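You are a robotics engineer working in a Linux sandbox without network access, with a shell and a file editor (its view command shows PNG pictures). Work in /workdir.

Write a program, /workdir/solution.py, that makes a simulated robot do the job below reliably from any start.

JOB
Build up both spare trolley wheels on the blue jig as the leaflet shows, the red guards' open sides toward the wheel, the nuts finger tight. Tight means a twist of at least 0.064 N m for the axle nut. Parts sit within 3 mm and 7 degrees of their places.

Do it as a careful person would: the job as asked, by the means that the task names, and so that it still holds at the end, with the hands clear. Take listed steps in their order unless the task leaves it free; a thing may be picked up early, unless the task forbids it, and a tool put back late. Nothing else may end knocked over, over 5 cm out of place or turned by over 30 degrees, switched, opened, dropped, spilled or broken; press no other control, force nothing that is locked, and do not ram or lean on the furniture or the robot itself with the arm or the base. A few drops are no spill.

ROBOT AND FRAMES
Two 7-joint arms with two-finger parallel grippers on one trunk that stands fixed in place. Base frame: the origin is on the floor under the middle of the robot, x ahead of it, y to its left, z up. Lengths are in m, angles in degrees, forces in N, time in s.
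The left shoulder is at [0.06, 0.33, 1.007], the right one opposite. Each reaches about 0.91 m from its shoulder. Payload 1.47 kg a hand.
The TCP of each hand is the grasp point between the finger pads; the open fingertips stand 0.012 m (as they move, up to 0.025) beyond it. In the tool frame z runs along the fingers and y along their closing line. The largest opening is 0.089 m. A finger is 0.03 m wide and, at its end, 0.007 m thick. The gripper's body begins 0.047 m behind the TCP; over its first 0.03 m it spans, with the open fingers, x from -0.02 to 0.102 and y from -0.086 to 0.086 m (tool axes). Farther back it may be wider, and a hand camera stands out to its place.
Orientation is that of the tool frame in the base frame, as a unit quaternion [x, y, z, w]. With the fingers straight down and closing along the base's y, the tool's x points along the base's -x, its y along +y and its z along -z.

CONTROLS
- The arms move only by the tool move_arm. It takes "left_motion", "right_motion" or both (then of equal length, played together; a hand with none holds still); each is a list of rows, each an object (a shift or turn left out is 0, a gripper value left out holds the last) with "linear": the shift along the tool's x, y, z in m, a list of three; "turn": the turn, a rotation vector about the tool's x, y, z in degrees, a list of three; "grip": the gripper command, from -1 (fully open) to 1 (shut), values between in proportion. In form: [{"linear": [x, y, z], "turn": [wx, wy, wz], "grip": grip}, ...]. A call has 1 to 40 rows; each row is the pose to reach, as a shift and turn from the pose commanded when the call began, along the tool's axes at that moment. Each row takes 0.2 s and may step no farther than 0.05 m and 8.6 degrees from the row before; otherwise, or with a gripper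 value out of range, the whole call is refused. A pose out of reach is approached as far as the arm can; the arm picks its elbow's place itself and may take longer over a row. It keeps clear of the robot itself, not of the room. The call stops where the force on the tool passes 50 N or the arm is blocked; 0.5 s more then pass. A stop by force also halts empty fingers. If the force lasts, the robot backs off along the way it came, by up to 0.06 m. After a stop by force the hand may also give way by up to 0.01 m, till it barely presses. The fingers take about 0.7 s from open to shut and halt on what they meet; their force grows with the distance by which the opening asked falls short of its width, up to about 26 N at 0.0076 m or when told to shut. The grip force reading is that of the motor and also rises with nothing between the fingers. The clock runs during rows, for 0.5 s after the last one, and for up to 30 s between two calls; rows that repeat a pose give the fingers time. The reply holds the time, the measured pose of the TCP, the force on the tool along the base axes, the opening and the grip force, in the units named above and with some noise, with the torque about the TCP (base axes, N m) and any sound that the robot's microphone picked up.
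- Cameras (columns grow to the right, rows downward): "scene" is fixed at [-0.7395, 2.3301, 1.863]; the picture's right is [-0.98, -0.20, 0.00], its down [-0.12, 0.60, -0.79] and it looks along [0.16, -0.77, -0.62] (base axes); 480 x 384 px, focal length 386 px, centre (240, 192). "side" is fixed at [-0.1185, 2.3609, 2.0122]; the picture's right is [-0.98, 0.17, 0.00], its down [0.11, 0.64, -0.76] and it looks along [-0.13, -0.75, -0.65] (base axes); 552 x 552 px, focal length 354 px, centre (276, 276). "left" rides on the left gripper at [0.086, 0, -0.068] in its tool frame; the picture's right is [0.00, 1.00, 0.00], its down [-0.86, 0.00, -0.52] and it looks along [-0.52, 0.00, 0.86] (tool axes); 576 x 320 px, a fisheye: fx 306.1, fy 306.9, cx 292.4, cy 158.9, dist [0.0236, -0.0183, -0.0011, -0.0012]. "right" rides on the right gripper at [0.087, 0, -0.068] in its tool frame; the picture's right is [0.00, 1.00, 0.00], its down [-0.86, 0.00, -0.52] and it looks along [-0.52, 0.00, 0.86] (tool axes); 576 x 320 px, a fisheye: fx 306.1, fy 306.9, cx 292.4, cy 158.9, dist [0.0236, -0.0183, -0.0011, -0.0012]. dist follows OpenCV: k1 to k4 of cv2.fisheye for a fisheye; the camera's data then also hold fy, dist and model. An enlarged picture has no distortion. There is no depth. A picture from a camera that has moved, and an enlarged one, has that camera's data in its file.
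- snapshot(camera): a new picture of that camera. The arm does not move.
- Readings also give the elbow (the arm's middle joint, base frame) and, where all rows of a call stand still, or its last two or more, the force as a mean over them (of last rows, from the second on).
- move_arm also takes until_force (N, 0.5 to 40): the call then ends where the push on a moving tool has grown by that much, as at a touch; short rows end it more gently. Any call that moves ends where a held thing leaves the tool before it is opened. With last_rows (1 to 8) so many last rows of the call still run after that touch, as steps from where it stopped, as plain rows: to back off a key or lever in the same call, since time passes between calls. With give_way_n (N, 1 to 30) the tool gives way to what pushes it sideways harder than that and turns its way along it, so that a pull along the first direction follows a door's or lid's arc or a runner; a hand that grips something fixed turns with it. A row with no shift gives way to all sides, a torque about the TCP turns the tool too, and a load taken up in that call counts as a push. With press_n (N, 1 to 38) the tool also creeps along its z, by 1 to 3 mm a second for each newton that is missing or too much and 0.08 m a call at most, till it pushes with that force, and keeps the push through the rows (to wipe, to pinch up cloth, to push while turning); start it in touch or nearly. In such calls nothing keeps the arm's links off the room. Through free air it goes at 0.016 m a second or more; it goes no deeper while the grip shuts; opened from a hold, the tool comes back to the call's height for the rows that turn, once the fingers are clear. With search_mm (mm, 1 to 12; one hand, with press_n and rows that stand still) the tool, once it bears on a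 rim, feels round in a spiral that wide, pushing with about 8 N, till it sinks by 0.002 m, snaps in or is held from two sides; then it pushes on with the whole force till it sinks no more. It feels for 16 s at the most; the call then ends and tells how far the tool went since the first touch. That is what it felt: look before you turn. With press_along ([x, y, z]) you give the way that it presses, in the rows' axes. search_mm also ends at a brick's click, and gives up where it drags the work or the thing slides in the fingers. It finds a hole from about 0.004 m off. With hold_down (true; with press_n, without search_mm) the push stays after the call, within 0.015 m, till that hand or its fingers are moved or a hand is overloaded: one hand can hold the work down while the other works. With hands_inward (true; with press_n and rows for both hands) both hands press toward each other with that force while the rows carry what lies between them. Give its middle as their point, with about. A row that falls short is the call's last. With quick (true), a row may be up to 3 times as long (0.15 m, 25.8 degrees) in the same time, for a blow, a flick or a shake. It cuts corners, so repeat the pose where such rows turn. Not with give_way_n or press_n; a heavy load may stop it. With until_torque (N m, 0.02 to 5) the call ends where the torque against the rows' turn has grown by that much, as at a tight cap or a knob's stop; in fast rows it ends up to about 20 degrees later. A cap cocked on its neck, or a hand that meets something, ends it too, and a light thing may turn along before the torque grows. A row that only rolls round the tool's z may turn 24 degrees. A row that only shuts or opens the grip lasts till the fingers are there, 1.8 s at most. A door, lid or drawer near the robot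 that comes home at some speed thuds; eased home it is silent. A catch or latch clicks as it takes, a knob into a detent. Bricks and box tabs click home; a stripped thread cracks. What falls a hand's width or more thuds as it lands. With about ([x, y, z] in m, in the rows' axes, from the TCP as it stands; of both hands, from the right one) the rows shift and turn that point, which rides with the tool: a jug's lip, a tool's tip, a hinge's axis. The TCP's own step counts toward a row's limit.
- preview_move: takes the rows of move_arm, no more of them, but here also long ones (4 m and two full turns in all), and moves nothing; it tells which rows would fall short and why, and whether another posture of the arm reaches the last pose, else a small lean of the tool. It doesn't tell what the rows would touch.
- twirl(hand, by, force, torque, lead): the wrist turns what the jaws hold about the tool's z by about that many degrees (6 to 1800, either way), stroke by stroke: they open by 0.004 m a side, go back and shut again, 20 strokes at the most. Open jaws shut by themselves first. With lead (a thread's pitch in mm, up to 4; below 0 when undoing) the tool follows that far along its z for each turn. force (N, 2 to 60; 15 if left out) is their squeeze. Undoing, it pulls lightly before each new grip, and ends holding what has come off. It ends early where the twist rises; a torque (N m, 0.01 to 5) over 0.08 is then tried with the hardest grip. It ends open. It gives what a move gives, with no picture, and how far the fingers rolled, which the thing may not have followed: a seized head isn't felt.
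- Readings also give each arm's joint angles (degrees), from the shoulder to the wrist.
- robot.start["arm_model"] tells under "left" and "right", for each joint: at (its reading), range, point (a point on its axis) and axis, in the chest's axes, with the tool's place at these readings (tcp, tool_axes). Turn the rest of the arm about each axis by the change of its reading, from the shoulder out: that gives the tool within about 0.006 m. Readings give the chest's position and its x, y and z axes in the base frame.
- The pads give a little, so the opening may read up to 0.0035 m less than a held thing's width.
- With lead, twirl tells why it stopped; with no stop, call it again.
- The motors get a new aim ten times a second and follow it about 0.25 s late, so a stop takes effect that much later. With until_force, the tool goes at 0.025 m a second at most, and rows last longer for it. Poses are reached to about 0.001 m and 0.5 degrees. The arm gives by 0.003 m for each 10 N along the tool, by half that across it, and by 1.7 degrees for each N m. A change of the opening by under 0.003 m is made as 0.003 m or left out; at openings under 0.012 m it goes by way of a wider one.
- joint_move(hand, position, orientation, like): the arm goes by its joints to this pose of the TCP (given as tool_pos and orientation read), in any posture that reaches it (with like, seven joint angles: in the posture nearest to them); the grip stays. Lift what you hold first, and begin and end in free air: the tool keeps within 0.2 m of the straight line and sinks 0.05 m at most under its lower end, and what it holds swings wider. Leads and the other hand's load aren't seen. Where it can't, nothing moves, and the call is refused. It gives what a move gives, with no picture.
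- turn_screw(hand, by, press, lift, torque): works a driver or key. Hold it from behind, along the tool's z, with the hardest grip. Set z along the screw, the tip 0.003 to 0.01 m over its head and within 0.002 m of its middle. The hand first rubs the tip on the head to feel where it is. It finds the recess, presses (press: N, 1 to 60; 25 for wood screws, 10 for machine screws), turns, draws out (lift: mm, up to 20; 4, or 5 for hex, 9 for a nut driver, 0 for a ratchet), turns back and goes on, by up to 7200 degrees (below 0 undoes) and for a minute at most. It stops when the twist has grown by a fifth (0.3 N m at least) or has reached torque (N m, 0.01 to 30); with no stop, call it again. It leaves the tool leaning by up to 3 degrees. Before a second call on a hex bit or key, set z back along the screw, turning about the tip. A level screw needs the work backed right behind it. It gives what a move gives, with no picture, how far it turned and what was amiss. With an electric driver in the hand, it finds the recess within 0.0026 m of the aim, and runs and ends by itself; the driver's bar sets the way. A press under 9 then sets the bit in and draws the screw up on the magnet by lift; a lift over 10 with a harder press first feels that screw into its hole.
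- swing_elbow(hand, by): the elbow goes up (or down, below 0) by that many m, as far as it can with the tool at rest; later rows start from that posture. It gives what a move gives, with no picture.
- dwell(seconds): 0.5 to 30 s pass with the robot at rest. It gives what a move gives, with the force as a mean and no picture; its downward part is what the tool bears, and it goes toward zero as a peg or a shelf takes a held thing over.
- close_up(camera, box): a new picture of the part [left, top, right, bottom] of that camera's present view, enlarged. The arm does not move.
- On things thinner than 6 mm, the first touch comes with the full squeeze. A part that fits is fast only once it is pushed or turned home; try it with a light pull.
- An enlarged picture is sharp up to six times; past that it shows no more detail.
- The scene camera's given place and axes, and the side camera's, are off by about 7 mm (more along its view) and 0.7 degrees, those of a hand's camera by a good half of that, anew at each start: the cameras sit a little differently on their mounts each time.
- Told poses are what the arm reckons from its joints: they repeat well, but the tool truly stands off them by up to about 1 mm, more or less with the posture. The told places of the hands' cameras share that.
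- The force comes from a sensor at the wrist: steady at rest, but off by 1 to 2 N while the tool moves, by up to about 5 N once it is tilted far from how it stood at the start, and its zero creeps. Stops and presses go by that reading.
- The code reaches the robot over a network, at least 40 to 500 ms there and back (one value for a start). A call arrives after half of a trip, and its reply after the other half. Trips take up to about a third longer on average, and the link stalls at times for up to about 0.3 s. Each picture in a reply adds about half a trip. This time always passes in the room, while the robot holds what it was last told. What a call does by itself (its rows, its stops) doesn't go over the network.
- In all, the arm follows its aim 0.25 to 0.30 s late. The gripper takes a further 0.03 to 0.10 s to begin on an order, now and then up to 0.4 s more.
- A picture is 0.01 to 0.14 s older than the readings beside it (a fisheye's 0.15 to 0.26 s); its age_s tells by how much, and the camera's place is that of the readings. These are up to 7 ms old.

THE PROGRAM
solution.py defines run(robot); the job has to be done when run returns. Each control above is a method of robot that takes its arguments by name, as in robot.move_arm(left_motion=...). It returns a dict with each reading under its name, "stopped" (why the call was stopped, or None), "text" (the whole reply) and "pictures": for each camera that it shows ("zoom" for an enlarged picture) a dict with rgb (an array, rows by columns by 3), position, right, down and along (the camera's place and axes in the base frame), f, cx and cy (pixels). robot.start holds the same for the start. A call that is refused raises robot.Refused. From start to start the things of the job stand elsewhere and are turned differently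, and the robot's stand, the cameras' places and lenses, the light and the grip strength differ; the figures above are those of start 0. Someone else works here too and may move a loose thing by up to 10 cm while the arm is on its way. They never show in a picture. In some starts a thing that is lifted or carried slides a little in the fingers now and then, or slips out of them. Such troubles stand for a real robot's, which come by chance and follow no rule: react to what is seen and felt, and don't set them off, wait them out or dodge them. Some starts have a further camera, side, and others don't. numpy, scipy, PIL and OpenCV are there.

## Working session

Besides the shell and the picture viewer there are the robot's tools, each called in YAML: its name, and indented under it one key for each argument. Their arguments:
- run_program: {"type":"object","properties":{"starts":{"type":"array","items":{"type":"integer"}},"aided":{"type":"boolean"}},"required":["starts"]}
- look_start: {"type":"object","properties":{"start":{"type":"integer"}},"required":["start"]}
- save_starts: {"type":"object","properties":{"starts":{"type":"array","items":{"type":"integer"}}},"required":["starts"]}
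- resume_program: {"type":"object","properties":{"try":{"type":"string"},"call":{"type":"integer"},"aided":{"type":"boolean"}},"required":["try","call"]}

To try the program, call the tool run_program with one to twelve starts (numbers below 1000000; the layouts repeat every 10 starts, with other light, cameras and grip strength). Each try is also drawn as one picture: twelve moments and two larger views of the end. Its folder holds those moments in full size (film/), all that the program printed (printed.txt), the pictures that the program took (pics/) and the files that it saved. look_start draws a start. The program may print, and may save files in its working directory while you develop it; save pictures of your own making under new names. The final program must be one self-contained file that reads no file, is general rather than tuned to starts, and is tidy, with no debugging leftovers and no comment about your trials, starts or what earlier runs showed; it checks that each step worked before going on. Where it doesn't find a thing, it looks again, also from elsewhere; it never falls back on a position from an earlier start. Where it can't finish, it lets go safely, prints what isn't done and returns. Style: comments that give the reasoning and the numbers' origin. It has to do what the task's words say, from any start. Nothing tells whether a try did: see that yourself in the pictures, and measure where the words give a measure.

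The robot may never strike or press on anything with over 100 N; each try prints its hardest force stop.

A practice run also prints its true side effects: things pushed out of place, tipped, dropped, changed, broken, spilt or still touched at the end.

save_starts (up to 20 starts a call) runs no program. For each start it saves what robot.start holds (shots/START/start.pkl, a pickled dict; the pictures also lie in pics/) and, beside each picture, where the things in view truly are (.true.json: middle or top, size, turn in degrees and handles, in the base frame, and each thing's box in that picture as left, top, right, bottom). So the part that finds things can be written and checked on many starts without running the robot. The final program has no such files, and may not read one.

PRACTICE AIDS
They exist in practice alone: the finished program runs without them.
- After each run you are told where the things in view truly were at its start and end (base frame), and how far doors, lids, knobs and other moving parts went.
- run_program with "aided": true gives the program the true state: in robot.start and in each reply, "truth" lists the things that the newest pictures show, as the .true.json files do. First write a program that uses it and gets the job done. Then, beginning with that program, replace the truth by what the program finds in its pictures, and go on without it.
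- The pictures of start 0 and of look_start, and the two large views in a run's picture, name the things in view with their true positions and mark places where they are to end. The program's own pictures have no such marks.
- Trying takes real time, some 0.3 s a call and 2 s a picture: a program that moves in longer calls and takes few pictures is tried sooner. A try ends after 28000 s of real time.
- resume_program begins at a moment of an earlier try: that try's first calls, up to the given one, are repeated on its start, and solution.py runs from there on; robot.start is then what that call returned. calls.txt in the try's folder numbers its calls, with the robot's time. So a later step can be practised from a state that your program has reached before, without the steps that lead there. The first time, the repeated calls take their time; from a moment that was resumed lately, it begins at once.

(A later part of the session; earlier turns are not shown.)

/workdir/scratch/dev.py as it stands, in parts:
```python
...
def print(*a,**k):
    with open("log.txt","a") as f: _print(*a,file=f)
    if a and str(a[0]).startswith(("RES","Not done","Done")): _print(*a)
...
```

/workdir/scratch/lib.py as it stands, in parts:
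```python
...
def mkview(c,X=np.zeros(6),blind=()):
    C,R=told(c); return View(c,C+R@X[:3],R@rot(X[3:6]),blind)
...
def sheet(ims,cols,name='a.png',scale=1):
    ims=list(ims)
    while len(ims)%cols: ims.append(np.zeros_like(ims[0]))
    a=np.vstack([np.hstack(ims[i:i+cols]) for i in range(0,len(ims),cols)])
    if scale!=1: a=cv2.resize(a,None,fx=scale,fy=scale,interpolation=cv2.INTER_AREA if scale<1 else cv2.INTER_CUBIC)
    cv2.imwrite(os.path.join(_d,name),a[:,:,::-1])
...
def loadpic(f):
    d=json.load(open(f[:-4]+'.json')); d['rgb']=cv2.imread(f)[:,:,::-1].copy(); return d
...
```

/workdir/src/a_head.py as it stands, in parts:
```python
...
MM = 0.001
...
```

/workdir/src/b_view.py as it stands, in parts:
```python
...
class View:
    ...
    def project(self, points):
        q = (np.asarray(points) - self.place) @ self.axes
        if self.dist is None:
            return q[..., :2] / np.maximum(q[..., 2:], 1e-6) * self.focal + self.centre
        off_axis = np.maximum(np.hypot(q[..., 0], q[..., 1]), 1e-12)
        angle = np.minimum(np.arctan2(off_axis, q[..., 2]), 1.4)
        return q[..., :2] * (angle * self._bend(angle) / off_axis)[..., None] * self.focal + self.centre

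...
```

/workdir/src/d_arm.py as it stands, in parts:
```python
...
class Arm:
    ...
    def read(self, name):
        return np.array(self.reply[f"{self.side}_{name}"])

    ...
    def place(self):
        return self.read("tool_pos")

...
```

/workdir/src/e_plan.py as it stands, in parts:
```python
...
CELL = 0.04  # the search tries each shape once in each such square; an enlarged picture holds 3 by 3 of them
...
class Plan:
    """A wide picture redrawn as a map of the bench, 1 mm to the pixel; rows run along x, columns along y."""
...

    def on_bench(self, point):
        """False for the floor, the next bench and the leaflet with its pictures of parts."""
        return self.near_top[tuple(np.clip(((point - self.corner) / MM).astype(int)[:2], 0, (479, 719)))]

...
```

```bash
cd /workdir; cat src/g_job.py; cat scratch/dev.py
```

```text
# ---------------------------------------------------------------- the job

# The leaflet's steps.  Lengths: the width that is gripped, how far below the part's top, the seat of its foot over
# the bolt's foot, and the level (of the stack so far) that the fingertips must stay above.
Step = collections.namedtuple("Step", "name shape width depth seat floor")
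STEPS = [Step(name, shape, *np.array(lengths) * MM) for name, shape, *lengths in (
    ("bolt", BOLT, 8, 19, 0, 5),
    ("lower guard", GUARD_UP, 51.5, 7.5, 5, 0),
    ("lower bearing", BEARING, 22, 5, 8, 14),
    ("spacer", SPACER, 12.4, 7.5, 15, 15),
    ("wheel", WHEEL, 29, 6.5, 8, 0),  # by its hub: the tyre is wider than the jaws open
    ("upper bearing", BEARING, 22, 4.5, 25, 32),
    ("upper guard", GUARD_DOWN, 51.5, 7, 26, 32),
    ("nut", NUT, 13, 4.5, 35, 35))]
SOCKET_DEPTH = 0.005
PLAY = 0.009  # the fingers pass a part with half of this to spare on each side
DIP = 1.5 * MM  # a leaning finger's corner goes this much lower than the point that it grips with
TWIST = 0.1  # N m: half as much again as the 0.064 that the job asks for
THREAD = 1.25  # mm, the pitch of M8

Grasp = collections.namedtuple("Grasp", "arm axes end_axes")


def grip_place(step, foot, axes):
    """Where the TCP is when a hand with these axes grips the part that stands at foot."""
    point = finger_corner(step.width)
    point[0] = min(0.0, point[0] + DIP / max(axes[2, 0], 1e-3))
    return foot + UP * (step.shape.height - step.depth) - axes @ point


def forward(axes):
    """The level direction from the hand's fingers to its camera."""
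    return unit(np.cross(UP, axes[:, 1]))


class Job(Bench):
    def __init__(self, robot):
        super().__init__(robot)
        self.robot = robot
        self.sockets = []
        self.held = None  # the part in the hand: arm, step, and its pose in the tool frame
        self.last_seen = {}  # where to begin the search for a shape

    # -- getting to know the bench

    def prepare(self):
        for arm in self.arms:
            arm.rest(first_move=True)
        middle = np.array([0.62, -0.06, BENCH])

        def pair():
            """The jig's sockets stand 0.13 m apart; a wheel's hub alone may pass for one."""
            return next((sorted(two, key=lambda socket: -socket.place[1])
                         for two in itertools.combinations(self.found(SOCKET), 2)
                         if abs(apart(two[0].place, two[1].place) - 0.13) < 0.012), None)

        if not self.search([SOCKET], middle, pair):
            raise Trouble("the jig was not found")
        self.sockets = [self.make_way_for(arm).calibrate(socket) for arm, socket in zip(self.arms, pair())]
        self.loose, self.fixed = [], list(self.sockets)
        for _ in self.sweep(PARTS, np.array([0.6, -0.5, BENCH])):
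            pass
        for part in self.loose: print('   loose', NAMES[part.shape], (part.place * 1000).round(), round(part.support, 2))  # DEV

    # -- planning

    def plan(self, step, part, goal, yaw=None, on_thread=False):
        """The most upright grasp that can both take the part and put its foot at goal, turned to yaw if given."""
        turns = range(-60, 61, 5)
        for lean, arm, turn in sorted(itertools.product(range(1, 5) if on_thread else range(0, 54, 2), self.arms, turns),
                                      key=lambda way: way[0] + 0.1 * abs(way[2])):
            heading, end_heading = arm.heading_to(part.place) + turn, arm.heading_to(goal)
            if step.shape is NUT:  # by its flats
                heading += wrap(part.yaw + 30 - heading, 60)
            if yaw is not None:
                end_heading += wrap(heading + yaw - part.yaw - end_heading, 60)
            # A nut is turned about the tool's axis; one degree of lean gives the reach to the farther socket.
            grasp = Grasp(arm, hand_axes(heading, lean), hand_axes(end_heading, 1 if on_thread else lean))
            poses = [(grip_place(step, foot, axes), axes) for foot, axes in zip((part.place, goal), grasp[1:])]
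            if all(arm.spare_reach(*pose) > (0.002 if on_thread else 0.01)
                   and self.clears(arm, *pose, step.width + PLAY, spare=(part.middle, goal)) for pose in poses):
                print('   plan', arm.side, 'heading %.0f end %.0f lean %d' % (heading, end_heading, lean))  # DEV
                return grasp
        return None

    # -- handling

    def inspect(self, step, part, grasp):
        """Bring the open hand over the part, and measure it from two places on the way."""
        arm, axes, size = grasp.arm, grasp.axes, max(step.shape.radius, step.shape.height / 2)
        arm.travel(grip_place(step, part.place, axes) + UP * (step.depth + 0.04) - 0.035 * forward(axes), axes,
                   grip=grip_for(step.width + PLAY))
        first = arm.close_view(part.middle, size + 0.016)
        guesses = variants(part, range(-9, 16, 3), (-10, 0, 10), part.middle - first.place)
        part = locate(first, guesses, 0.014, (0.02, 0.004, 0))
        dbg(first, [part], 'first')  # DEV
        if part.support < LIKELY:
            return None
        arm.go((grip_place(step, part.place, axes) + UP * (step.depth + 0.012), axes))
        second = arm.close_view(part.middle, size + 0.008)
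        again = locate(second, variants(part, range(-4, 5, 2), along=part.middle - first.place), 0.003, (0.005, 0.004, 0))
        dbg(second, [again], 'second')  # DEV
        if again.support < LIKELY:
            return None
        part = refine([first, second], again, (0.003, 0.003, 0))
        dbg(second, [part], 'both', False)  # DEV
        return part

    def pick(self, step, part, grasp):
        arm, axes = grasp.arm, grasp.axes
        self.make_way_for(arm).rest()
        self.loose.remove(part)
        self.last_seen[step.shape] = part.place
        part = self.inspect(step, part, grasp)
        if part is None:
            raise Trouble("it is no longer where it was seen")
        place = grip_place(step, part.place, axes)
        arm.go((place + UP * (step.depth + 0.004), axes), rest=0)
        arm.go((place, axes), step=2.5 * MM, rest=0, until_force=6)
        if arm.place[2] > place[2] + 2 * MM:
            raise Trouble("the fingers met something on their way down")
        arm.play([(arm.aim, arm.aim_axes)] * 3, grip=1)
        if not -0.0035 < arm.opening - step.width < 0.0025:
            raise Trouble("the fingers did not close on it")
        held = part.into(arm.place, arm.axes)
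        print('   grip', (held.place * 1000).round(2))  # DEV
        self.held = arm, step, held.moved(np.array([0, -held.middle[1], 0]))
        if part.place[2] > BENCH + 0.011:
            self.fixed.append(Fit(PEG, part.place))
        if arm.shift(UP * 0.014, step=0.005, rest=0, until_force=15):
            raise Trouble("it does not come off")

    def in_hand(self):
        """Look at the held part, which may have slid, and return its pose in the tool frame."""
        arm, step, held = self.held
        if arm.opening < step.width - 0.0035:
            raise Slipped("the part slipped out of the fingers")
        guess = held.out_of(arm.place, arm.axes)
        view = arm.close_view(guess.middle, max(step.shape.radius, step.shape.height / 2) + 0.01)
        fit = locate(view, [guess], 0.003, (0.002, 0.0007, 2))
        dbg(view, [fit], 'held')  # DEV
        if fit.support < SURE:
            tilted = [guess.moved(turn=rot(arm.axes[:, 1] * np.radians(tilt))) for tilt in range(-30, 31, 6)]
            guesses = [g for t in tilted for g in variants(t, (-6, -3, 0, 3))]
            fit = max(fit, locate(view, guesses, 0.01, (0.005, 0.002, 4)), key=lambda f: f.support)
            dbg(view, [fit], 'held_wide')  # DEV
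        if fit.support > LIKELY:
            print('   slid', ((fit.middle - guess.middle) @ arm.axes * 1000).round(2), Rotation.from_matrix(arm.axes.T @ fit.axes @ guess.axes.T @ arm.axes).as_rotvec(degrees=True).round(1))  # DEV
            self.held = arm, step, fit.into(arm.place, arm.axes)
        return self.held[2]

    def carry(self, foot, axes, **options):
        """Take the held part's foot to this place, at 0.1 m/s and just clear of the bolts in the jig."""
        arm, _, held = self.held
        level = self.sockets[0].top[2] - SOCKET_DEPTH + BOLT.height + 0.008
        arm.travel(foot - axes @ held.place, axes, level - (axes @ held.place)[2], step=0.02, **options)

    def let_go(self):
        arm, step, _ = self.held
        self.held = None
        arm.set_fingers(step.width + PLAY)

    def put_down(self, spot, axes):
        arm, step, held = self.held
        self.carry(spot + UP * 0.022, axes, rest=0)
        arm.lower(0.028, 4)
        self.loose.append(held.out_of(arm.place, arm.axes))
        self.let_go()
        arm.go((at_height(arm.aim, CRUISE), arm.aim_axes), rest=0)

    def find_axis(self, arm, step, socket):
        """The place of the bolt's foot, and the socket's turn, as this arm sees them from where it is."""
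        foot = socket.top - UP * SOCKET_DEPTH
        guess = socket if step.shape is BOLT else Fit(BOLT_END, foot)
        view = arm.close_view(guess.top, guess.shape.radius + 0.006)
        fit = locate(view, [guess], 0.004, (0.004, 0.0003, 0))
        dbg(view, [fit], 'axis')  # DEV
        if fit.support < LIKELY:
            raise Trouble("its place on the jig can't be seen")
        return at_height(fit.place, foot[2]), fit.yaw

    def square_up(self, axes, yaw):
        """The axes nearest to these in which the held part stands upright, and a bolt's head matches the socket."""
        _, step, held = self.held
        part = held.out_of(0.0, axes)
        if part.tilt > 2 and step.shape is not NUT:
            axes = rot(unit(np.cross(part.axes[:, 2], UP)) * np.radians(part.tilt)) @ axes
        return rot_z(wrap(yaw - held.out_of(0.0, axes).yaw, 60)) @ axes if step.shape is BOLT else axes

    def offer(self, socket, axes):
        """Bring the held part onto its place as far as the fingers can go along; True if it went."""
        arm, step, _ = self.held
        foot = socket.top - UP * SOCKET_DEPTH
        # 57 mm short of the bolt, the camera looks almost straight down on it, past the part.
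        self.carry(foot + UP * (BOLT.height + 0.008) - max(0.057, step.shape.radius + 0.025) * forward(axes), axes)
        foot, yaw = self.find_axis(arm, step, socket)
        held = self.in_hand()
        axes = self.square_up(axes, yaw)
        mouth = SOCKET_DEPTH if step.shape is BOLT else BOLT.height
        self.carry(foot + UP * (mouth + 0.004), axes, rest=1)

        def height():
            return (arm.place + arm.axes @ held.place - foot)[2]

        print('   off', ((arm.place + arm.axes @ held.place - foot) * 1000).round(2))  # DEV
        below = min(height() - ((arm.place + arm.axes @ (finger_corner(step.width) * [x, 0, 1]) - foot)[2]) for x in (1,))
        end = max(step.seat, step.floor + 0.7 * MM + below)
        if step.shape is NUT:
            return arm.lower(height() - (mouth - 0.004), 3, 0.7 * MM)
        for force in (6, 12):
            if height() > end + 1.2 * MM:
                arm.lower(height() - end, force)
                print('   off', ((arm.place + arm.axes @ held.place - foot) * 1000).round(2), 'end', round(end * 1000, 1))  # DEV
        if height() > max(end + 1.5 * MM, mouth - 0.004):
            arm.play([(arm.aim, arm.aim_axes)] * 2, press_n=8, search_mm=3, press_along=(-UP @ arm.aim_axes).tolist())
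            print('RES search', step.name, ((arm.place + arm.axes @ held.place - foot) * 1000).round(2))  # DEV
        return height() < max(end + 1.5 * MM, mouth - 0.004)

    def tighten(self, arm):
        """Run the nut down until the twist rises to TWIST; seven mm of thread take 2000 degrees."""
        for _ in range(4):
            reply = arm.take(self.robot.twirl(hand=arm.side, by=1800, force=15, torque=TWIST, lead=THREAD))
            print('   twirl', reply['text'].split(chr(10))[-3:])  # DEV
            if "torque asked for" in reply["text"]:
                return True
        return False

    def proud_by(self, arm, step, socket):
        """How far the part stands over its seat, from two places; None if it isn't on the bolt."""
        foot, axes = socket.top - UP * SOCKET_DEPTH, hand_axes(arm.heading_to(socket.place), arm.least_lean(socket.top))
        guess, views, fits = Fit(step.shape, foot + UP * step.seat, socket.axes), [], []
        if step.shape is BOLT:  # its head is sunk out of sight
            guess = Fit(BOLT_END, foot)
        arm.go((at_height(arm.aim, max(arm.aim[2], CRUISE)), arm.aim_axes), rest=0)
        for back in (0.0, 0.057):
            arm.go((at_height(foot, CRUISE) - back * forward(axes), axes), grip=-1)
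            views.append(arm.close_view(guess.top, guess.shape.radius + 0.012))
            fits.append(locate(views[-1], variants(guess, (0, 2, 4, 7, 10), range(0, 60, 10)), 0.0015, (0.001, 0.002, 1)))
            dbg(views[-1], fits[-1:], 'seat')  # DEV
        fit = refine(views, fits[0], (0.001, 0.002, 2))
        dbg(views[0], [fit], 'seat_both', False)  # DEV
        print('RES' if abs(fit.place[2] - guess.place[2]) > 0.001 or fit.support < SURE else '  ', 'seat', step.name, ((fit.place - guess.place) * 1000).round(2), round(fit.support, 2))  # DEV
        return (fit.place - guess.place)[2] if fit.support > LIKELY else None

    def press(self, step, socket):
        """Push a part that hangs on the bolt home, with a finger on either side of the bolt."""
        arm, foot = self.make_way_for(self.right), socket.top - UP * SOCKET_DEPTH
        axes = hand_axes(arm.heading_to(foot), 1)
        arm.travel(foot + UP * (BOLT.height + 0.004 + finger_length(0.011)), axes, grip=grip_for(0.011))
        arm.lower(BOLT.height + 0.006 - step.seat - min(step.shape.height, 0.003 if step.shape is GUARD_UP else 1), 12)
        return arm

    def seated(self, arm, step, socket):
        proud = self.proud_by(arm, step, socket)
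        if proud is not None and proud > 1.2 * MM and step.shape not in (BOLT, NUT):
            proud = self.proud_by(self.press(step, socket), step, socket)
        return proud is not None and proud < 2 * MM

    def fetch(self, step, socket):
        """Get a part for this step into a hand that can fit it; returns the hand's axes for that."""
        near = self.last_seen.get(step.shape, socket.place)
        if not self.search(PARTS, near, lambda: self.found(step.shape)):
            raise Trouble("it was not found")
        part, goal = self.found(step.shape)[0], socket.top + UP * (step.seat - SOCKET_DEPTH)
        grasp = self.plan(step, part, goal, socket.yaw if step.shape is BOLT else None, step.shape is NUT)
        if grasp:
            self.pick(step, part, grasp)
            return grasp.end_axes
        # No one grasp will do: bring the part to a handier place first.
        spot = self.free_spot(step.shape.radius, np.array([0.58, -0.15, BENCH]))
        grasp = self.plan(step, part, spot)
        if not grasp:
            self.loose.remove(part)
            raise Trouble("it can't be reached")
        self.pick(step, part, grasp)
        self.put_down(spot, grasp.end_axes)
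        raise Trouble("it had to be gripped anew")

    def fit_part(self, step, socket):
        axes = self.fetch(step, socket)
        arm = self.held[0]
        if not any(self.offer(socket, axes) for _ in range(3)):
            raise Trouble("it does not go on")
        if step.shape is NUT:
            self.held = None
            if not self.tighten(arm):
                raise Trouble("it does not get tight")
        else:
            self.let_go()
        if not self.seated(arm, step, socket):
            raise Trouble("it is not in its place")

    def recover(self, trouble):
        """Empty the hand, so that the step can begin anew."""
        if self.held:
            arm, step, held = self.held
            self.last_seen[step.shape] = arm.place
            if isinstance(trouble, Slipped):
                self.let_go()
            else:
                self.put_down(self.free_spot(step.shape.radius, np.array([0.58, -0.15, BENCH])), arm.aim_axes)

    def build(self):
        for step, (side, socket) in itertools.product(STEPS, zip(("left", "right"), self.sockets)):
            for attempt in range(5):
                print('STEP', step.name, side)  # DEV
                try:
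                    self.fit_part(step, socket)
                    break
                except Trouble as trouble:
                    print('RES trouble', step.name, side, trouble, self.robot.n)  # DEV
                    self.recover(trouble)
            else:
                raise Trouble(f"the {side} {step.name}")
            self.fixed.append(Fit(step.shape, socket.top + UP * (step.seat - SOCKET_DEPTH)))


def run(robot):
    job = Job(robot)
    try:
        job.prepare()
        job.build()
        print("Done")
    except Trouble as trouble:
        print(f"Not done: {trouble}")
    job.make_way_for(None)

# ======== development hooks
import pickle as _pk
np.set_printoptions(suppress=True,linewidth=200)
_n=[0]
_print=print
def print(*a,**k):
    with open("log.txt","a") as f: _print(*a,file=f)
    if a and str(a[0]).startswith(("RES","Not done","Done")): _print(*a)
NAMES={v:k for k,v in list(globals().items()) if isinstance(v,Shape)}
def dbg(view,items,name,save=True):
    im=view.rgb.copy()
    for f,col in zip(items,[(0,255,0),(255,0,255),(0,255,255),(255,255,0)]*5):
        print('   fit',name,NAMES[f.shape],(f.place*1000).round(2),'yaw %.1f tilt %.1f sup %.2f'%(f.yaw,f.tilt,f.support),'d%03d'%(_n[0]+1) if save else '')
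        if not save: continue
        p,n=outline(view,f.shape,f.place,f.axes,6)
        for u,w in np.rint(view.project(p@f.axes.T+f.place)).astype(int): im[w:w+2,u:u+2]=col
    if save: _n[0]+=1; cv2.imwrite('d%03d_%s.jpg'%(_n[0],name),im[:,:,::-1])
class _Spy:
    def __init__(s,r):
        s._r=r; s.start=dict(r.start); s.Refused=r.Refused; s.n=0; s.seen=set()
        if 'arm_model' not in s.start or 'left' not in s.start.get('pictures',{}):
            print('resumed',list(s.start)[:3])
            s.start.update(r.dwell(seconds=0.5))
            s.start['arm_model']={'left':{'point':[[0.06,0.33,0]]},'right':{'point':[[0.06,-0.33,0]]}}
            s.start['pictures']={h:r.snapshot(camera=h)['pictures'][h] for h in('left','right')}
    def __getattr__(s,k):
        def call(**kw):
            r=getattr(s._r,k)(**kw); s.n+=1
            for t in r.get('truth') or []:
                c=np.array(t['centre']); key=(t['name'],tuple(c.round(3)),round(t.get('tilt',0)))
                if key not in s.seen: s.seen.add(key); print('      truth',key[0],c,'tilt',key[2],'yaw',t.get('yaw'))
            if 't' in r:
                h=kw.get('hand') or ('left' if 'left_motion' in kw else 'right')
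                opt={a:b for a,b in kw.items() if not a.endswith('_motion') and a not in('hand','position','orientation','like')}
                extra=[l for l in r['text'].split('\n') if not l.startswith(('t:','left_','right_','chest','right joints','left joints'))]
                if 'leant' in r['text']: print('RES LEANT',s.n,extra)
                print('#%d t%.0f %s %s %s'%(s.n,r['t'],k,h,opt or ''),r[h+'_tool_pos'],'F',r[h+'_force'],'op',r[h+'_opening'],'g',r[h+'_grasp_force'],'J',np.rint(r[h+'_joint angles']).astype(int),'E%.3f'%r[h+'_elbow'][1],' '.join(extra)[:260])
            return r
        return call
_run=run
def run(robot):
    _run(_Spy(robot))
```

```bash
cd /workdir; cat scratch/lib.py; cat scratch/brief.sh; cat scratch/mont2.py; ls runs/016_start40 | head -30; ls runs/016_start40/* | wc -l
```

```text
import glob,os,pickle,sys
_d=os.path.dirname(os.path.abspath(__file__))
for _f in sorted(glob.glob(_d+'/../src/*.py')): exec(compile(open(_f).read(),_f,'exec'))
np.set_printoptions(suppress=True,linewidth=170)
def told(c):
    u,_,vt=np.linalg.svd(np.array([c['right'],c['down'],c['along']],float).T); return np.array(c['position'],float),u@vt
def mkview(c,X=np.zeros(6),blind=()):
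    C,R=told(c); return View(c,C+R@X[:3],R@rot(X[3:6]),blind)
def overlay(v,shape,f,col=(0,255,0),im=None,gap=5):
    im=v.rgb.copy() if im is None else im
    p,n=outline(v,shape,f.place,f.axes,gap)
    for u,w in np.rint(v.project(p@f.axes.T+f.place)).astype(int): im[w,u]=col
    return im
def crop(v,im,P,h=150):
    u,w=np.rint(v.project(P)).astype(int); im=np.pad(im,((h,h),(h,h),(0,0))); u=np.clip(u,0,im.shape[1]-2*h);w=np.clip(w,0,im.shape[0]-2*h); return im[w:w+2*h,u:u+2*h]
def sheet(ims,cols,name='a.png',scale=1):
    ims=list(ims)
    while len(ims)%cols: ims.append(np.zeros_like(ims[0]))
    a=np.vstack([np.hstack(ims[i:i+cols]) for i in range(0,len(ims),cols)])
    if scale!=1: a=cv2.resize(a,None,fx=scale,fy=scale,interpolation=cv2.INTER_AREA if scale<1 else cv2.INTER_CUBIC)
    cv2.imwrite(os.path.join(_d,name),a[:,:,::-1])
import json,re
def loadpic(f):
    d=json.load(open(f[:-4]+'.json')); d['rgb']=cv2.imread(f)[:,:,::-1].copy(); return d
def zooms(run): return sorted(glob.glob(_d+f'/../runs/{run}/pics/*zoom.png'))
#!/bin/bash
# compact view of a run's log
grep -E "STEP|plan|fit both|slid|off |seat |RES|twirl|grip |fit axis|held_wide|press_n" $1/log.txt | grep -v "fit seat " | sed -E 's/ +/ /g; s/\[ /[/g; s/ \]/]/g; s/yaw -?0.0 //; s/tilt 0.0 //; s/fit both [A-Z_]+/B/; s/fit axis [A-Z_]+/A/; s/ d[0-9]{3}//; s/heading //' | awk '/^STEP/{printf "\n"} {printf "%s |",$0}' | cut -c1-${2:-700}
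import sys,cv2,numpy as np,glob,os
out,cols,sz=sys.argv[1],int(sys.argv[2]),int(sys.argv[3]); fs=sys.argv[4:]
ims=[]
for f in fs:
    a=cv2.imread(f); s=sz/max(a.shape[:2]); a=cv2.resize(a,None,fx=s,fy=s,interpolation=cv2.INTER_AREA)
    cv2.putText(a,os.path.basename(f)[:-4][:28],(4,14),0,0.45,(0,255,255),1); ims.append(a)
H=max(i.shape[0] for i in ims)
ims=[cv2.copyMakeBorder(i,0,H-i.shape[0],0,sz-i.shape[1],0) for i in ims]
while len(ims)%cols: ims.append(np.zeros_like(ims[0]))
cv2.imwrite(out,np.vstack([np.hstack(ims[i:i+cols]) for i in range(0,len(ims),cols)]))
calls.txt
d001_cal.jpg
d002_cal.jpg
d003_cal.jpg
d004_cal.jpg
d005_cal.jpg
d006_cal.jpg
d007_cal.jpg
d008_cal.jpg
d009_cal.jpg
d010_cal.jpg
d011_cal.jpg
d012_cal.jpg
d013_cal.jpg
d014_cal.jpg
d015_first.jpg
d016_second.jpg
d017_axis.jpg
d018_held.jpg
d019_seat.jpg
d020_seat.jpg
d021_first.jpg
d022_second.jpg
d023_axis.jpg
d024_held.jpg
d025_seat.jpg
d026_seat.jpg
d027_first.jpg
d028_second.jpg
d029_axis.jpg
1093
```

View /workdir/start0/pics/000_scene.png

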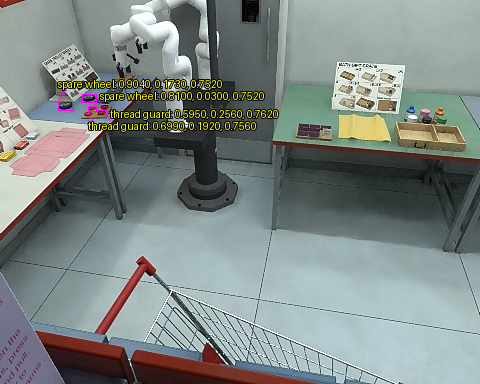

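```bash
cd /workdir; ls runs/016_start40/pics | grep -v zoom | grep png | head -40; grep -n "loose\|wall" runs/016_start40/log.txt | head -40; cat scratch/t15.py; cat scratch/old_plan.py | head -80
```

```text
000_left.png
000_right.png
000_scene.png
000_side.png
005_right.png
069_right.png
079_right.png
089_right.png
099_right.png
111_left.png
120_left.png
501_right.png
509_right.png
517_right.png
525_right.png
536_left.png
544_left.png
554_right.png
563_right.png
571_right.png
579_right.png
589_left.png
595_left.png
604_right.png
612_right.png
620_right.png
628_right.png
639_left.png
647_left.png
657_right.png
665_right.png
674_right.png
682_right.png
692_left.png
698_left.png
706_right.png
715_right.png
723_right.png
731_right.png
741_left.png
57:wall -0.5058314303259794
67:wall -0.5060312661906117
83:   loose BEARING [ 658. -391.  758.] 0.56
84:   loose NUT [ 715. -381.  756.] 0.71
85:   loose BOLT [ 564. -358.  744.] 0.65
86:   loose BEARING [ 648. -336.  755.] 0.54
87:   loose BEARING [ 638. -280.  756.] 0.55
88:   loose SPACER [ 696. -270.  753.] 0.6
89:   loose BOLT [ 607. -128.  745.] 0.66
90:   loose BEARING [ 629. -225.  758.] 0.66
91:   loose SPACER [ 686. -217.  753.] 0.53
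92:   loose WHEEL [811.  30. 740.] 0.73
93:   loose GUARD_UP [614. 171. 758.] 0.85
94:   loose GUARD_DOWN [698. 191. 752.] 0.84
95:   loose GUARD_UP [594. 255. 758.] 0.85
96:   loose GUARD_DOWN [678. 275. 752.] 0.91
97:   loose WHEEL [904. 172. 741.] 0.69
590:wall -0.505537302496886
592:wall -0.5057318819959647
602:wall -0.5052325390805948
604:wall -0.5052326597286293
616:wall -0.5062317895423952
618:wall -0.5050277898368395
628:wall -0.5053293753184471
630:wall -0.5044324777473722
642:wall -0.505829390306794
644:wall -0.5058331646253108
654:wall -0.5054309042038068
656:wall -0.5047270319197403
668:wall -0.5058304833788281
670:wall -0.505132100345625
680:wall -0.5057334684247738
682:wall -0.505133436753291
from lib import *
X=np.array([-1.67,0.75,-0.1,2.15,6.5,3.37])*MM
P=np.array([0.704,-0.325,0.758]); ims=[]
fs=zooms('016_start40')
for f in fs:
    c=json.load(open(f[:-4]+'.json'))
    if c['position'][2]<1.05 or c['position'][1]>0.1: continue
    v=mkview(loadpic(f),X)
    if not v.shows(P[None],40)[0]: continue
    g=Fit(NUT,P,rot_z(10)); a=locate(v,variants(g,(0,),range(0,60,15)),0.004,(0.03,0.004,0))
    cell=np.array([0.71,-0.34,0.755]); guess=Fit(NUT, v.on_level(v.project(cell), BENCH + NUT.height / 2) - UP * NUT.height / 2)
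    G=variants(guess,(9,),range(0,60,15),unit(cell-v.place))
    b=locate(v,G,0.024,(0.03,0.004,0))
    print(f[-12:],v.project(P).round(),(a.place*1000).round(1),round(a.support,2),(b.place*1000).round(1),round(b.support,2),[(round(s,2),(p*1000).round()) for p,s in (slide_over(v,h,h.place,0.024) for h in G)])
    ims.append(overlay(v,NUT,b))
    if len(ims)==3: break
sheet(ims,3)

# ---------------------------------------------------------------- the bench from above

WALL_GAP = 0.04  # from the bench's right edge to the wall beside it (felt with the hand)


class Plan:
    """A wide picture redrawn as a map of the bench, 1 mm to the pixel; rows run along x, columns along y."""

    def __init__(self, view):
        self.corner = at_height(view.place - [0.24, 0.34, 0], BENCH + 0.01)
        self.points = self.corner + np.moveaxis(np.mgrid[:480, :680, :1][..., 0], 0, -1) * MM
        self.seen = view.shows(self.points)
        uv = view.project(self.points).astype(np.float32)
        self.tone = np.log(cv2.GaussianBlur(cv2.remap(view.rgb, uv, None, cv2.INTER_LINEAR), (0, 0), 1.3) + 8.0)
        # The top is the bluest large thing in view, whatever the colour cast.  In these logarithms grey
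        # lies 0.45 below it and the boards' wood 1.3.
        blueness = self.tone[..., 2] - self.tone[..., 0]
        blueness -= np.percentile(blueness[self.seen & (self.points[..., 0] > 0.52)], 80)
        blue = self.seen & (blueness > -0.17)
        wood = self.seen & (blueness < -0.9) & (self.tone[..., 0] - self.tone[..., 1] < 0.6)
        labels, _ = ndimage.label(ndimage.binary_opening(blue, iterations=2))
        self.blue = labels == np.argmax([0, *np.bincount(labels.ravel())[1:]])
        self.top = self.blue | ndimage.binary_opening(wood, iterations=5)
        hull = cv2.convexHull(np.argwhere(self.top)[:, ::-1].astype(np.int32))
        # The leaflet, with its pictures of parts, has no top beyond it; things on the bench do.
        beyond = ndimage.maximum_filter1d(np.cumsum(self.top[::-1], 0)[::-1], 61, axis=1) > 0
        self.on_bench = self.seen & beyond & (cv2.fillConvexPoly(np.zeros_like(labels), hull, 1) > 0)

    def right_edge(self):
        """The y at which the top ends on the right; fingers hide that edge in some rows."""
        return self.corner[1] + np.percentile(self.top.argmax(1)[self.top.any(1)], 25) * MM

    def peaks(self, score, least, spacing):
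        top = (score == ndimage.maximum_filter(score, spacing)) & (score > least) & self.on_bench
        return list(self.points[top][np.argsort(-score[top])])

    def ring(self, image, radius, count):
        """The image shifted in count directions by radius pixels."""
        for angle in np.arange(count) * 2 * np.pi / count:
            shift = np.float32([[1, 0, radius * np.cos(angle)], [0, 1, radius * np.sin(angle)]])
            yield cv2.warpAffine(image, shift, image.shape[1::-1], borderMode=cv2.BORDER_REPLICATE)

    def red_discs(self):
        red = (self.tone[..., 0] - self.tone[..., 1] > 0.6) & self.seen
        depth = ndimage.distance_transform_edt(ndimage.binary_fill_holes(red))
        return self.peaks(ndimage.gaussian_filter(depth, 2), 12, 41)

    def dark_rings(self):
        """Tyres: dark all round at 39 mm from the middle, in contrast to the rim inside and the bench outside."""
        grey = self.tone.mean(-1).astype(np.float32)
        steps = [np.minimum(inner, outer) - tyre for inner, tyre, outer in
                 zip(*(self.ring(grey, radius, 16) for radius in (27, 39, 56)))]
        return self.peaks(ndimage.gaussian_filter(np.percentile(steps, 35, axis=0), 1.5), 0.15, 61)

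    def specks(self):
        """Small things: their colour is found nowhere on a ring round them, unlike that of an edge or corner.

        Shadows change brightness more than hue, so brightness counts for less."""
        colour = (self.tone - 0.65 * self.tone.mean(-1, keepdims=True)).astype(np.float32)
        radii, least = (17, 32), 0.06
        score = np.max([np.min([np.linalg.norm(colour - other, axis=-1) for other in self.ring(colour, radius, 24)], 0)
                        for radius in radii], 0)
        # 24 directions can miss a thin edge; at the peaks alone the whole rings are cheap to check.
        angles = np.arange(400) * np.pi / 200
        rings = np.multiply.outer([0, *radii], np.stack([np.cos(angles), np.sin(angles)], -1))
        found = []
        for spot in self.peaks(ndimage.gaussian_filter(score, 1.5), least, 11):
            own, *around = pick_pixels(colour, rings + (spot - self.corner)[1::-1] / MM)
            if np.linalg.norm(around - own, axis=-1).min(1).max() > least and all(apart(spot, f) > 0.016 for f in found):
                found.append(spot)
        return found
```

```bash
cd /workdir; cat > scratch/t16.py <<'E'
from lib import *
ims=[]
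for n in ('069_right','079_right','089_right','099_right','111_left','120_left'):
    v=mkview(loadpic(f'../runs/016_start40/pics/{n}.png'))
    p=Plan(v)
    uv=v.project(p.points).astype(np.float32)
    im=cv2.remap(v.rgb,uv,None,cv2.INTER_LINEAR)
    im[~p.near_top]//=3
    e=p.top^ndimage.binary_erosion(p.top); im[e]=(0,255,0)
    ims.append(im[::-1,::-1])
sheet(ims,2,scale=0.8)
E
cd scratch; python3 t16.py
```

```text
(no output)
```

View /workdir/scratch/a.png

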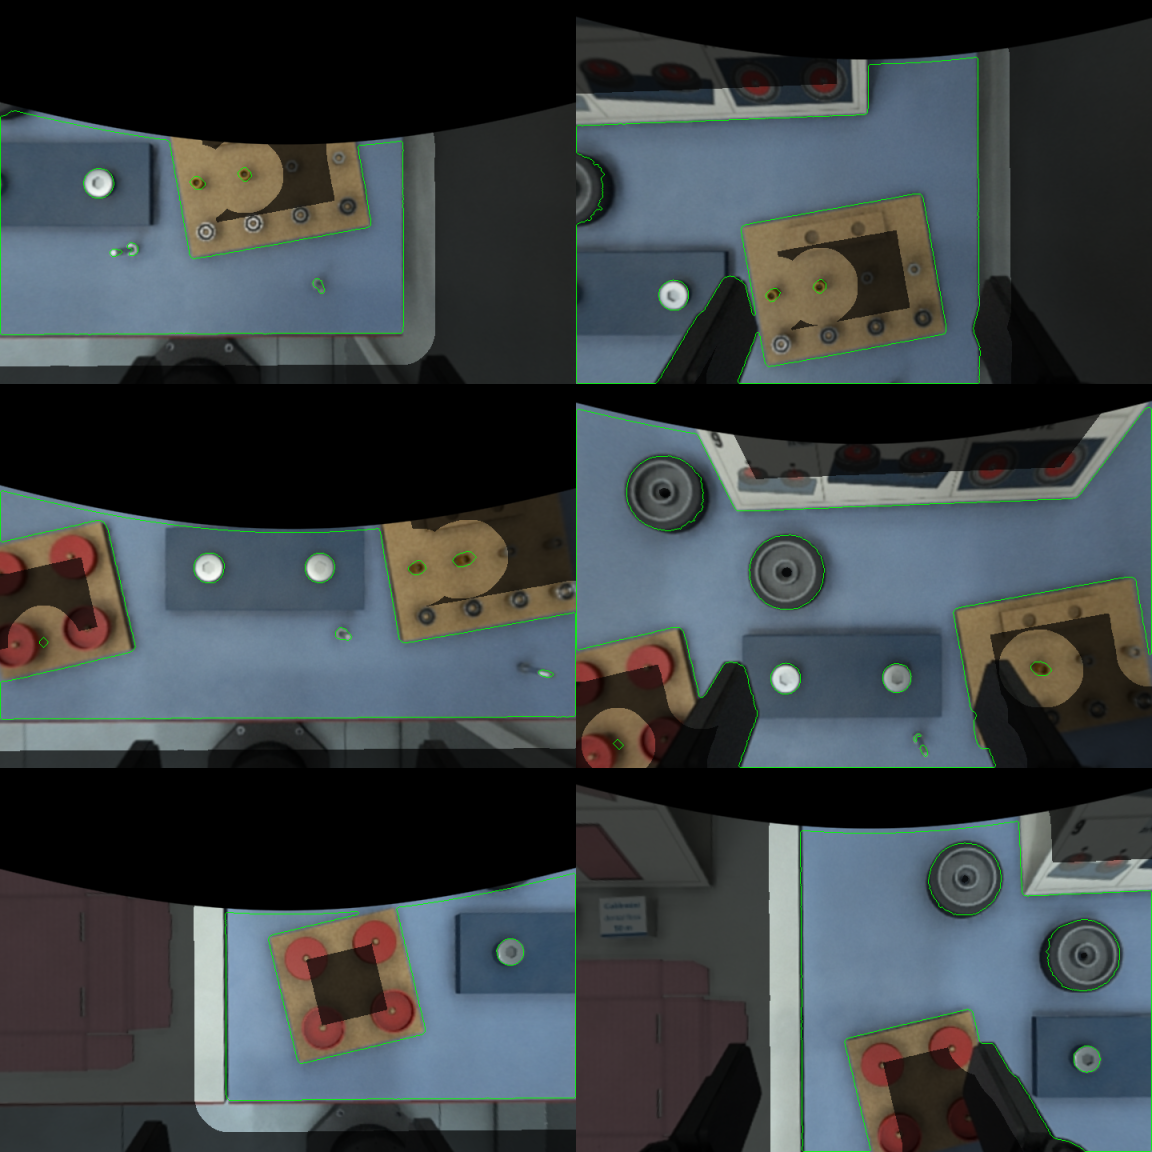

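```bash
cd /workdir; ls shots | tr '\n' ' '; python3 - <<'E'
import json,glob
seen={}
for f in sorted(glob.glob('/workdir/shots/*/pics/*.true.json')):
    d=json.load(open(f))
    if isinstance(d,dict): d=d.get('things',d)
    for t in d:
        if t['name'] not in seen:
            seen[t['name']]=t; print(f,t)
E
tail -5 runs/016_start40/printed.txt; ls runs/016_start40 | grep -v "^d[0-9]"
```

```text
0 1 10 11 17 2 20 27 3 30 4 5 6 7 8 9 /workdir/shots/0/pics/000_left.true.json {'name': 'axle bolt', 'centre': [0.605, -0.129, 0.761], 'size': [0.013, 0.015, 0.042], 'yaw': -22.0, 'tilt': 0, 'foot_top_z': [0.74, 0.782], 'box': [103, 188, 124, 214]}
/workdir/shots/0/pics/000_left.true.json {'name': 'thread guard', 'centre': [0.595, 0.256, 0.762], 'size': [0.052, 0.052, 0.009], 'yaw': 13.0, 'tilt': 0, 'foot_top_z': [0.758, 0.767], 'box': [378, 180, 420, 217]}
/workdir/shots/0/pics/000_left.true.json {'name': 'ball bearing', 'centre': [0.628, -0.225, 0.761], 'size': [0.022, 0.022, 0.007], 'yaw': 10.0, 'tilt': 0, 'foot_top_z': [0.758, 0.765], 'box': [62, 202, 76, 217]}
/workdir/shots/0/pics/000_left.true.json {'name': 'brass spacer', 'centre': [0.685, -0.215, 0.763], 'size': [0.012, 0.012, 0.01], 'yaw': 10.0, 'tilt': 0, 'foot_top_z': [0.758, 0.768], 'box': [82, 232, 92, 242]}
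/workdir/shots/0/pics/000_left.true.json {'name': 'spare wheel', 'centre': [0.81, 0.03, 0.752], 'size': [0.09, 0.09, 0.024], 'yaw': -119.0, 'tilt': 0, 'foot_top_z': [0.74, 0.764], 'box': [212, 271, 266, 311]}
/workdir/shots/0/pics/000_left.true.json {'name': 'axle nut', 'centre': [0.704, -0.325, 0.761], 'size': [0.013, 0.015, 0.006], 'yaw': 10.0, 'tilt': 0, 'foot_top_z': [0.758, 0.764], 'box': [44, 233, 52, 242]}
/workdir/shots/11/pics/000_left.true.json {'name': 'axle parts board', 'centre': [0.656, -0.327, 0.751], 'size': [0.22, 0.17, 0.023], 'yaw': -96.0, 'tilt': 0, 'foot_top_z': [0.74, 0.763], 'box': [-2, 154, 103, 245]}
RES trouble nut left it was not found 544
RES trouble nut left it was not found 644
RES trouble nut left it was not found 744
RES trouble nut left it was not found 844
Not done: the left nut
calls.txt
film
film.png
log.txt
pics
printed.txt
solution.py
```

```bash
cd /workdir; scratch/brief.sh runs/016_start49 520 | head -18; grep -n "calib" runs/016_start49/log.txt | cut -c1-140; grep "lower\|until_force': 4" runs/016_start49/log.txt | grep "^#" | head -8 | cut -c1-150
```

```text
STEP bolt left | plan right 11 end 26 lean 0 | B [593.23 -227.5 740.52] yaw 14.6 sup 0.71  | grip [0.34 -0.55 48.18] | A [685.29 -70.19 754.28] yaw 29.8 sup 0.53 | slid [-0.45 0.44 -0.37] [0.1 0.1 -0.9] | off [0.32 0.02 8.19] | off [-0.18 -0.28 0.99] end 0.0 | seat bolt [-0.15 0.12 0.71] 0.61 |
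STEP bolt right | plan right -16 end 29 lean 0 | B [703.57 -515.83 750.73] yaw 45.2 sup 0.67  | grip [-0.5 -0.27 48.26] | A [685.55 -200.25 754.59] yaw 29.8 sup 0.55 | slid [-0.52 0.46 -0.06] [-0.1 0.2 -0.] | off [-0.45 0.23 9.65] | off [-0.55 0.13 0.95] end 0.0 |RES seat bolt [-0.02 0.11 0.82] 0.4 |
STEP lower guard left | plan right 38 end 23 lean 0 | B [609.6 93.8 758.74] sup 0.54  | grip [-0.11 0.09 24.46] | A [685.03 -70.3 759.75] sup 0.82 | slid [0.19 0.03 0.47] [-0.4 0.1 0.] | off [0.72 0.23 47.27] | off [0.57 0.22 5.67] end 5.0 | seat lower guard [0.22 -0.17 0.77] 0.78 |
STEP lower guard right | plan right 44 end 12 lean 4 | B [585.58 176.24 758.5] sup 0.78  | grip [-0.41 -0.08 23.84] | A [685.19 -200.12 759.65] sup 0.84 | slid [-0.18 0.2 0.62] [0.1 -0.1 0.] | off [-0.74 0.43 46.12] | off [-0.04 0.03 5.32] end 5.0 |RES seat lower guard [0. -0.13 1.14] 0.73 |
STEP lower bearing left | plan right -19 end 23 lean 0 | B [614.69 -521.63 758.88] sup 0.50  | grip [0.04 -0.37 27.51] | A [685.37 -70.34 759.71] sup 0.71 | slid [-0.58 0.42 0.04] [-0.2 0.1 -0.] | off [0.45 -0.1 47.15] | off [0.15 0. 11.75] end 12.3 |RES seat lower bearing [0.05 0.39 1.48] 0.45 |RES seat lower bearing [-0.18 0.12 1.73] 0.43 |
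STEP lower bearing right | plan right -8 end 12 lean 0 | B [613.55 -409.61 758.7] sup 0.63  | grip [0.06 -0.21 27.1] | A [685.12 -200.07 759.89] sup 0.74 | slid [-0.15 0.31 -0.32] [-0.2 -0. -0.] | off [0.02 0.44 45.87] | off [0.02 0.14 12.87] end 13.1 | seat lower bearing [-0.36 -0.25 0.93] 0.65 |
STEP spacer left | plan right -2 end 23 lean 0 | B [670.94 -352.97 758.6] sup 0.75  | grip [0.28 -0.33 27.7] | A [685.33 -70.13 759.73] sup 0.64 | slid [-0.13 0.55 0.18] [-0.1 -0.1 0.] | off [0.4 -0.44 46.51] | off [0.4 0.16 16.01] end 15.0 |RES seat spacer [0.07 0.22 1.54] 0.48 |RES seat spacer [-0.25 -0.54 0.89] 0.39 |
STEP spacer right | plan right -8 end 12 lean 0 | B [671.46 -408.94 758.63] sup 0.74  | grip [-0.15 0.47 27.37] | A [685.16 -200.28 759.79] sup 0.73 | slid [-0.32 0.59 0.34] [-0. 0. -0.] | off [-0.09 -0.21 46.35] | off [0.57 -0.11 15.55] end 15.0 | seat spacer [0.53 -0.09 0.92] 0.55 |
STEP wheel left | plan left -23 end -33 lean 40 | B [849.24 -1.07 740.19] sup 0.52  | grip [-24.42 -0.01 38.52] | A [686.16 -70.47 759.44] sup 0.59 | slid [0.66 0.62 -0.14] [0.1 -0.1 0.1] | off [0.15 -0.4 46.14] | off [0.66 -0.58 17.43] end 8.0 | off [0.15 -0.7 8.94] end 8.0 | seat wheel [0.22 -0.65 0.5] 0.68 |
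STEP wheel right | plan left -13 end -40 lean 42 | B [896.37 142.3 740.45] sup 0.71  | grip [-24.8 0.34 38.08] | A [686. -200.55 759.56] sup 0.58 | slid [0.37 0.94 0.19] [-0.2 0.2 -0.2] | off [-1.59 0.34 46.68] | off [-1.06 0.73 8.57] end 8.0 | seat wheel [-0.04 0.49 0.51] 0.65 |
STEP upper bearing left | plan right -2 end 23 lean 0 | B [613.06 -353.42 758.36] sup 0.48  | grip [-0.24 -0.13 28.24] | A [685.25 -70.35 759.68] sup 0.73 | slid [0.21 0.38 -0.66] [-0.2 -0.2 0.] | off [0.68 -0.06 46.31] | off [0.58 -0.36 30.31] end 30.3 |RES seat upper bearing [0.12 -0.28 1.53] 0.65 |RES seat upper bearing [0.38 -0.03 1.74] 0.65 |
STEP upper bearing right | plan right -14 end 12 lean 0 | B [614.31 -465.51 758.71] sup 0.45  | grip [-0.02 0.52 27.49] | A [685.1 -200.27 759.81] sup 0.69 | slid [-0.24 0.88 0.05] [-0. -0. -0.] | off [-0.08 0.05 46.12] | off [0.42 -0.35 31.32] end 30.3 |RES seat upper bearing [-0.26 0.22 5.78] 0.67 |RES seat upper bearing [-0.19 0.56 1.03] 0.65 |
STEP upper guard left | plan left -12 end -33 lean 8 | B [668.4 200.09 752.42] sup 0.69  | grip [-4.15 -0.55 24.75] | A [686.17 -70.5 759.59] sup 0.67 | slid [-0.28 0.7 -0.14] [-0.6 -0.1 -0.1] | off [0.35 0.07 46.31] | off [0.25 -0.23 32.51] end 32.2 | seat upper guard [0.56 0.03 0.92] 0.68 |
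STEP upper guard right | plan right 35 end 12 lean 16 | B [692.22 117.98 752.43] sup 0.72  | grip [-10.93 -0.42 24.4] | A [685.57 -200.01 759.65] sup 0.77 | slid [0.27 0.18 0.42] [-0.5 -0.1 -0.1] | off [-0. 0.21 46.17] | off [-0.5 0.01 31.27] end 31.7 | seat upper guard [-0.18 0.19 0.84] 0.8 |
STEP nut left | plan right -29 end 23 lean 1 | B [673.13 -521.45 759.49] yaw 60.4 sup 0.57  | grip [-0.15 0.2 27.01] | A [685.64 -70.24 759.75] sup 0.65 | slid [-0.65 0.58 -0.25] [0. -0.2 0.1] | off [0.1 0.29 45.73] |#436 t866 twirl right {'by': 1800, 'force': 15, 'torque': 0.1, 'lead': 1.25} [0.6848, -0.0713, 0.8263] F [0.1, -0.3, 0.0] op 0.0204 g 0.1 J [38 52 -26 68 22 64 160] E-0.186 fingers rolled: 1070.0 strokes: 7 | twirl ['chest axes: [[1.0, 0.0, 0.0], [0.0, 1.0, 0.0], [0.0, 0.0, 1.0]]', 'fingers rolled: 107
STEP nut left | plan right -29 end 23 lean 1 | B [672.74 -465.59 759.47] yaw 60.4 sup 0.51  | grip [0.3 0.21 27.24] | A [685.44 -70.17 759.57] sup 0.90 | slid [-0.99 0.29 0.55] [-0.1 0.1 -0.6] | off [-0.65 -0.47 45.99] |#458 t1012 twirl right {'by': 1800, 'force': 15, 'torque': 0.1, 'lead': 1.25} [0.6845, -0.0696, 0.8302] F [-0.1, -0.6, 0.0] op 0.0212 g 0.0 J [38 52 -26 66 22 65 160] E-0.187 fingers rolled: 1070.0 strokes: 7 | twirl ['chest axes: [[1.0, 0.0, 0.0], [0.0, 1.0, 0.0], [0.0, 0.0, 1.0]]', 'fingers rolled
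STEP nut left |RES trouble nut left it was not found 554 |
21:calib [ -1.04  -1.45  -1.72  -1.98  -2.82  -1.62 685.59 -70.38 766.59] [ 0.01 -0.01 -0.06  0.08 -0.1  -0.07 -0.02  0.09 -0.05 -0.09  0.03
24:calib [ -0.99  -1.21  -2.05  -1.39  -2.9   -1.74 685.65 -70.43 767.02] [ 0.03 -0.04 -0.08  0.05 -0.11 -0.08 -0.04  0.08 -0.05 -0.12  0.01
31:calib [ -1.01  -2.6    0.27  -1.29  -2.8   -1.73 685.65 -70.44 764.31] [ 0.04 -0.03 -0.08  0.05 -0.11 -0.08 -0.04  0.08 -0.05 -0.12  0.01
46:calib [   1.69    3.78    4.58   -2.2    10.47   -1.85  685.54 -200.16  766.21] [ 0.    0.08  0.13  0.07  0.12  0.   -0.13 -0.21 -0.08  0
49:calib [   1.68    4.07    4.27   -1.9    10.47   -1.88  685.52 -200.16  766.67] [ 0.01  0.08  0.11  0.06  0.11 -0.01 -0.14 -0.2  -0.1   0
56:calib [   1.67    2.92    6.18   -1.89   10.51   -1.79  685.52 -200.16  764.44] [ 0.01  0.08  0.11  0.06  0.12 -0.01 -0.14 -0.21 -0.09  0
#26 t52 move_arm left {'until_force': 4} [0.6946, -0.0758, 0.7917] F [-0.2, 0.3, 0.5] op 0.0208 g 0.0 J [ 22  68  25  45 -26  60   9] E0.199 stopped i
#28 t55 move_arm left {'until_force': 4} [0.6947, -0.0756, 0.7917] F [-0.1, 0.0, 0.6] op 0.0208 g 0.0 J [ 22  68  25  45 -26  60   9] E0.199 stopped i
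#48 t97 move_arm right {'until_force': 4} [0.6992, -0.1969, 0.7904] F [-0.3, -0.1, 0.7] op 0.0208 g 0.0 J [ 20  46 -12  82  11  50  -6] E-0.254 stoppe
#50 t100 move_arm right {'until_force': 4} [0.6989, -0.1971, 0.7904] F [-0.5, -0.1, 0.5] op 0.0208 g 0.0 J [ 20  46 -12  82  11  50  -6] E-0.254 stopp
```

```bash
cd /workdir; python3 - <<'E'
import re
p='src/e_plan.py'; s=open(p).read()
a=s.index("        # The top is the bluest"); b=s.index("    def on_bench")
s=s[:a]+'''        # The top is the bluest large thing in view, whatever the colour cast; in these logarithms grey
        # lies some 0.4 below it.
        blueness = tone[..., 2] - tone[..., 0]
        blueness -= np.percentile(blueness[seen & (self.points[..., 0] > 0.52)], 80)
        labels, _ = ndimage.label(ndimage.binary_opening(seen & (blueness > -0.17), iterations=2))
        self.blue = labels == np.argmax([0, *np.bincount(labels.ravel())[1:]])
        # Gaps in the blue of up to 0.26 m are things on the bench: the larger board is 0.22 m long.
        covered = ndimage.distance_transform_edt(~self.blue) * MM < 0.13
        self.near_top = ndimage.distance_transform_edt(covered) * MM > 0.13 - CELL

    def right_edge(self):
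        """The y at which the top ends on the right; fingers and boards hide that edge in some rows."""
        return self.corner[1] + np.percentile(self.blue.argmax(1)[self.blue.any(1)], 20) * MM

'''+s[b:]
open(p,'w').write(s)
E
cat > scratch/t16.py <<'E'
from lib import *
ims=[]
for run in ('016_start40','016_start49','015_start12','015_start14','015_start26','015_start35'):
    fs=[f for f in sorted(glob.glob(f'../runs/{run}/pics/*.png')) if f.endswith('right.png') and '000_' not in f]
    k=0
    for f in fs:
        v=mkview(loadpic(f))
        if v.place[1]>-0.25: continue
        p=Plan(v); print(run,v.place.round(2),round(p.right_edge(),3))
        uv=v.project(p.points).astype(np.float32)
        im=cv2.remap(v.rgb,uv,None,cv2.INTER_LINEAR)
        im[~p.near_top]//=3
        ims.append(im[::-1,::-1]); k+=1
        if k==2: break
sheet(ims,4,scale=0.45)
E
cd scratch; python3 t16.py
```

```text
016_start40 [ 0.64 -0.32  1.1 ] -0.464
016_start40 [ 0.77 -0.32  1.1 ] -0.465
016_start49 [ 0.64 -0.32  1.1 ] -0.562
016_start49 [ 0.77 -0.32  1.1 ] -0.563
015_start12 [ 0.77 -0.32  1.1 ] -0.471
015_start12 [ 0.64 -0.32  1.1 ] -0.47
015_start14 [ 0.77 -0.32  1.1 ] -0.567
015_start14 [ 0.64 -0.32  1.1 ] -0.566
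015_start35 [ 0.77 -0.32  1.1 ] -0.563
015_start35 [ 0.64 -0.32  1.1 ] -0.562
```

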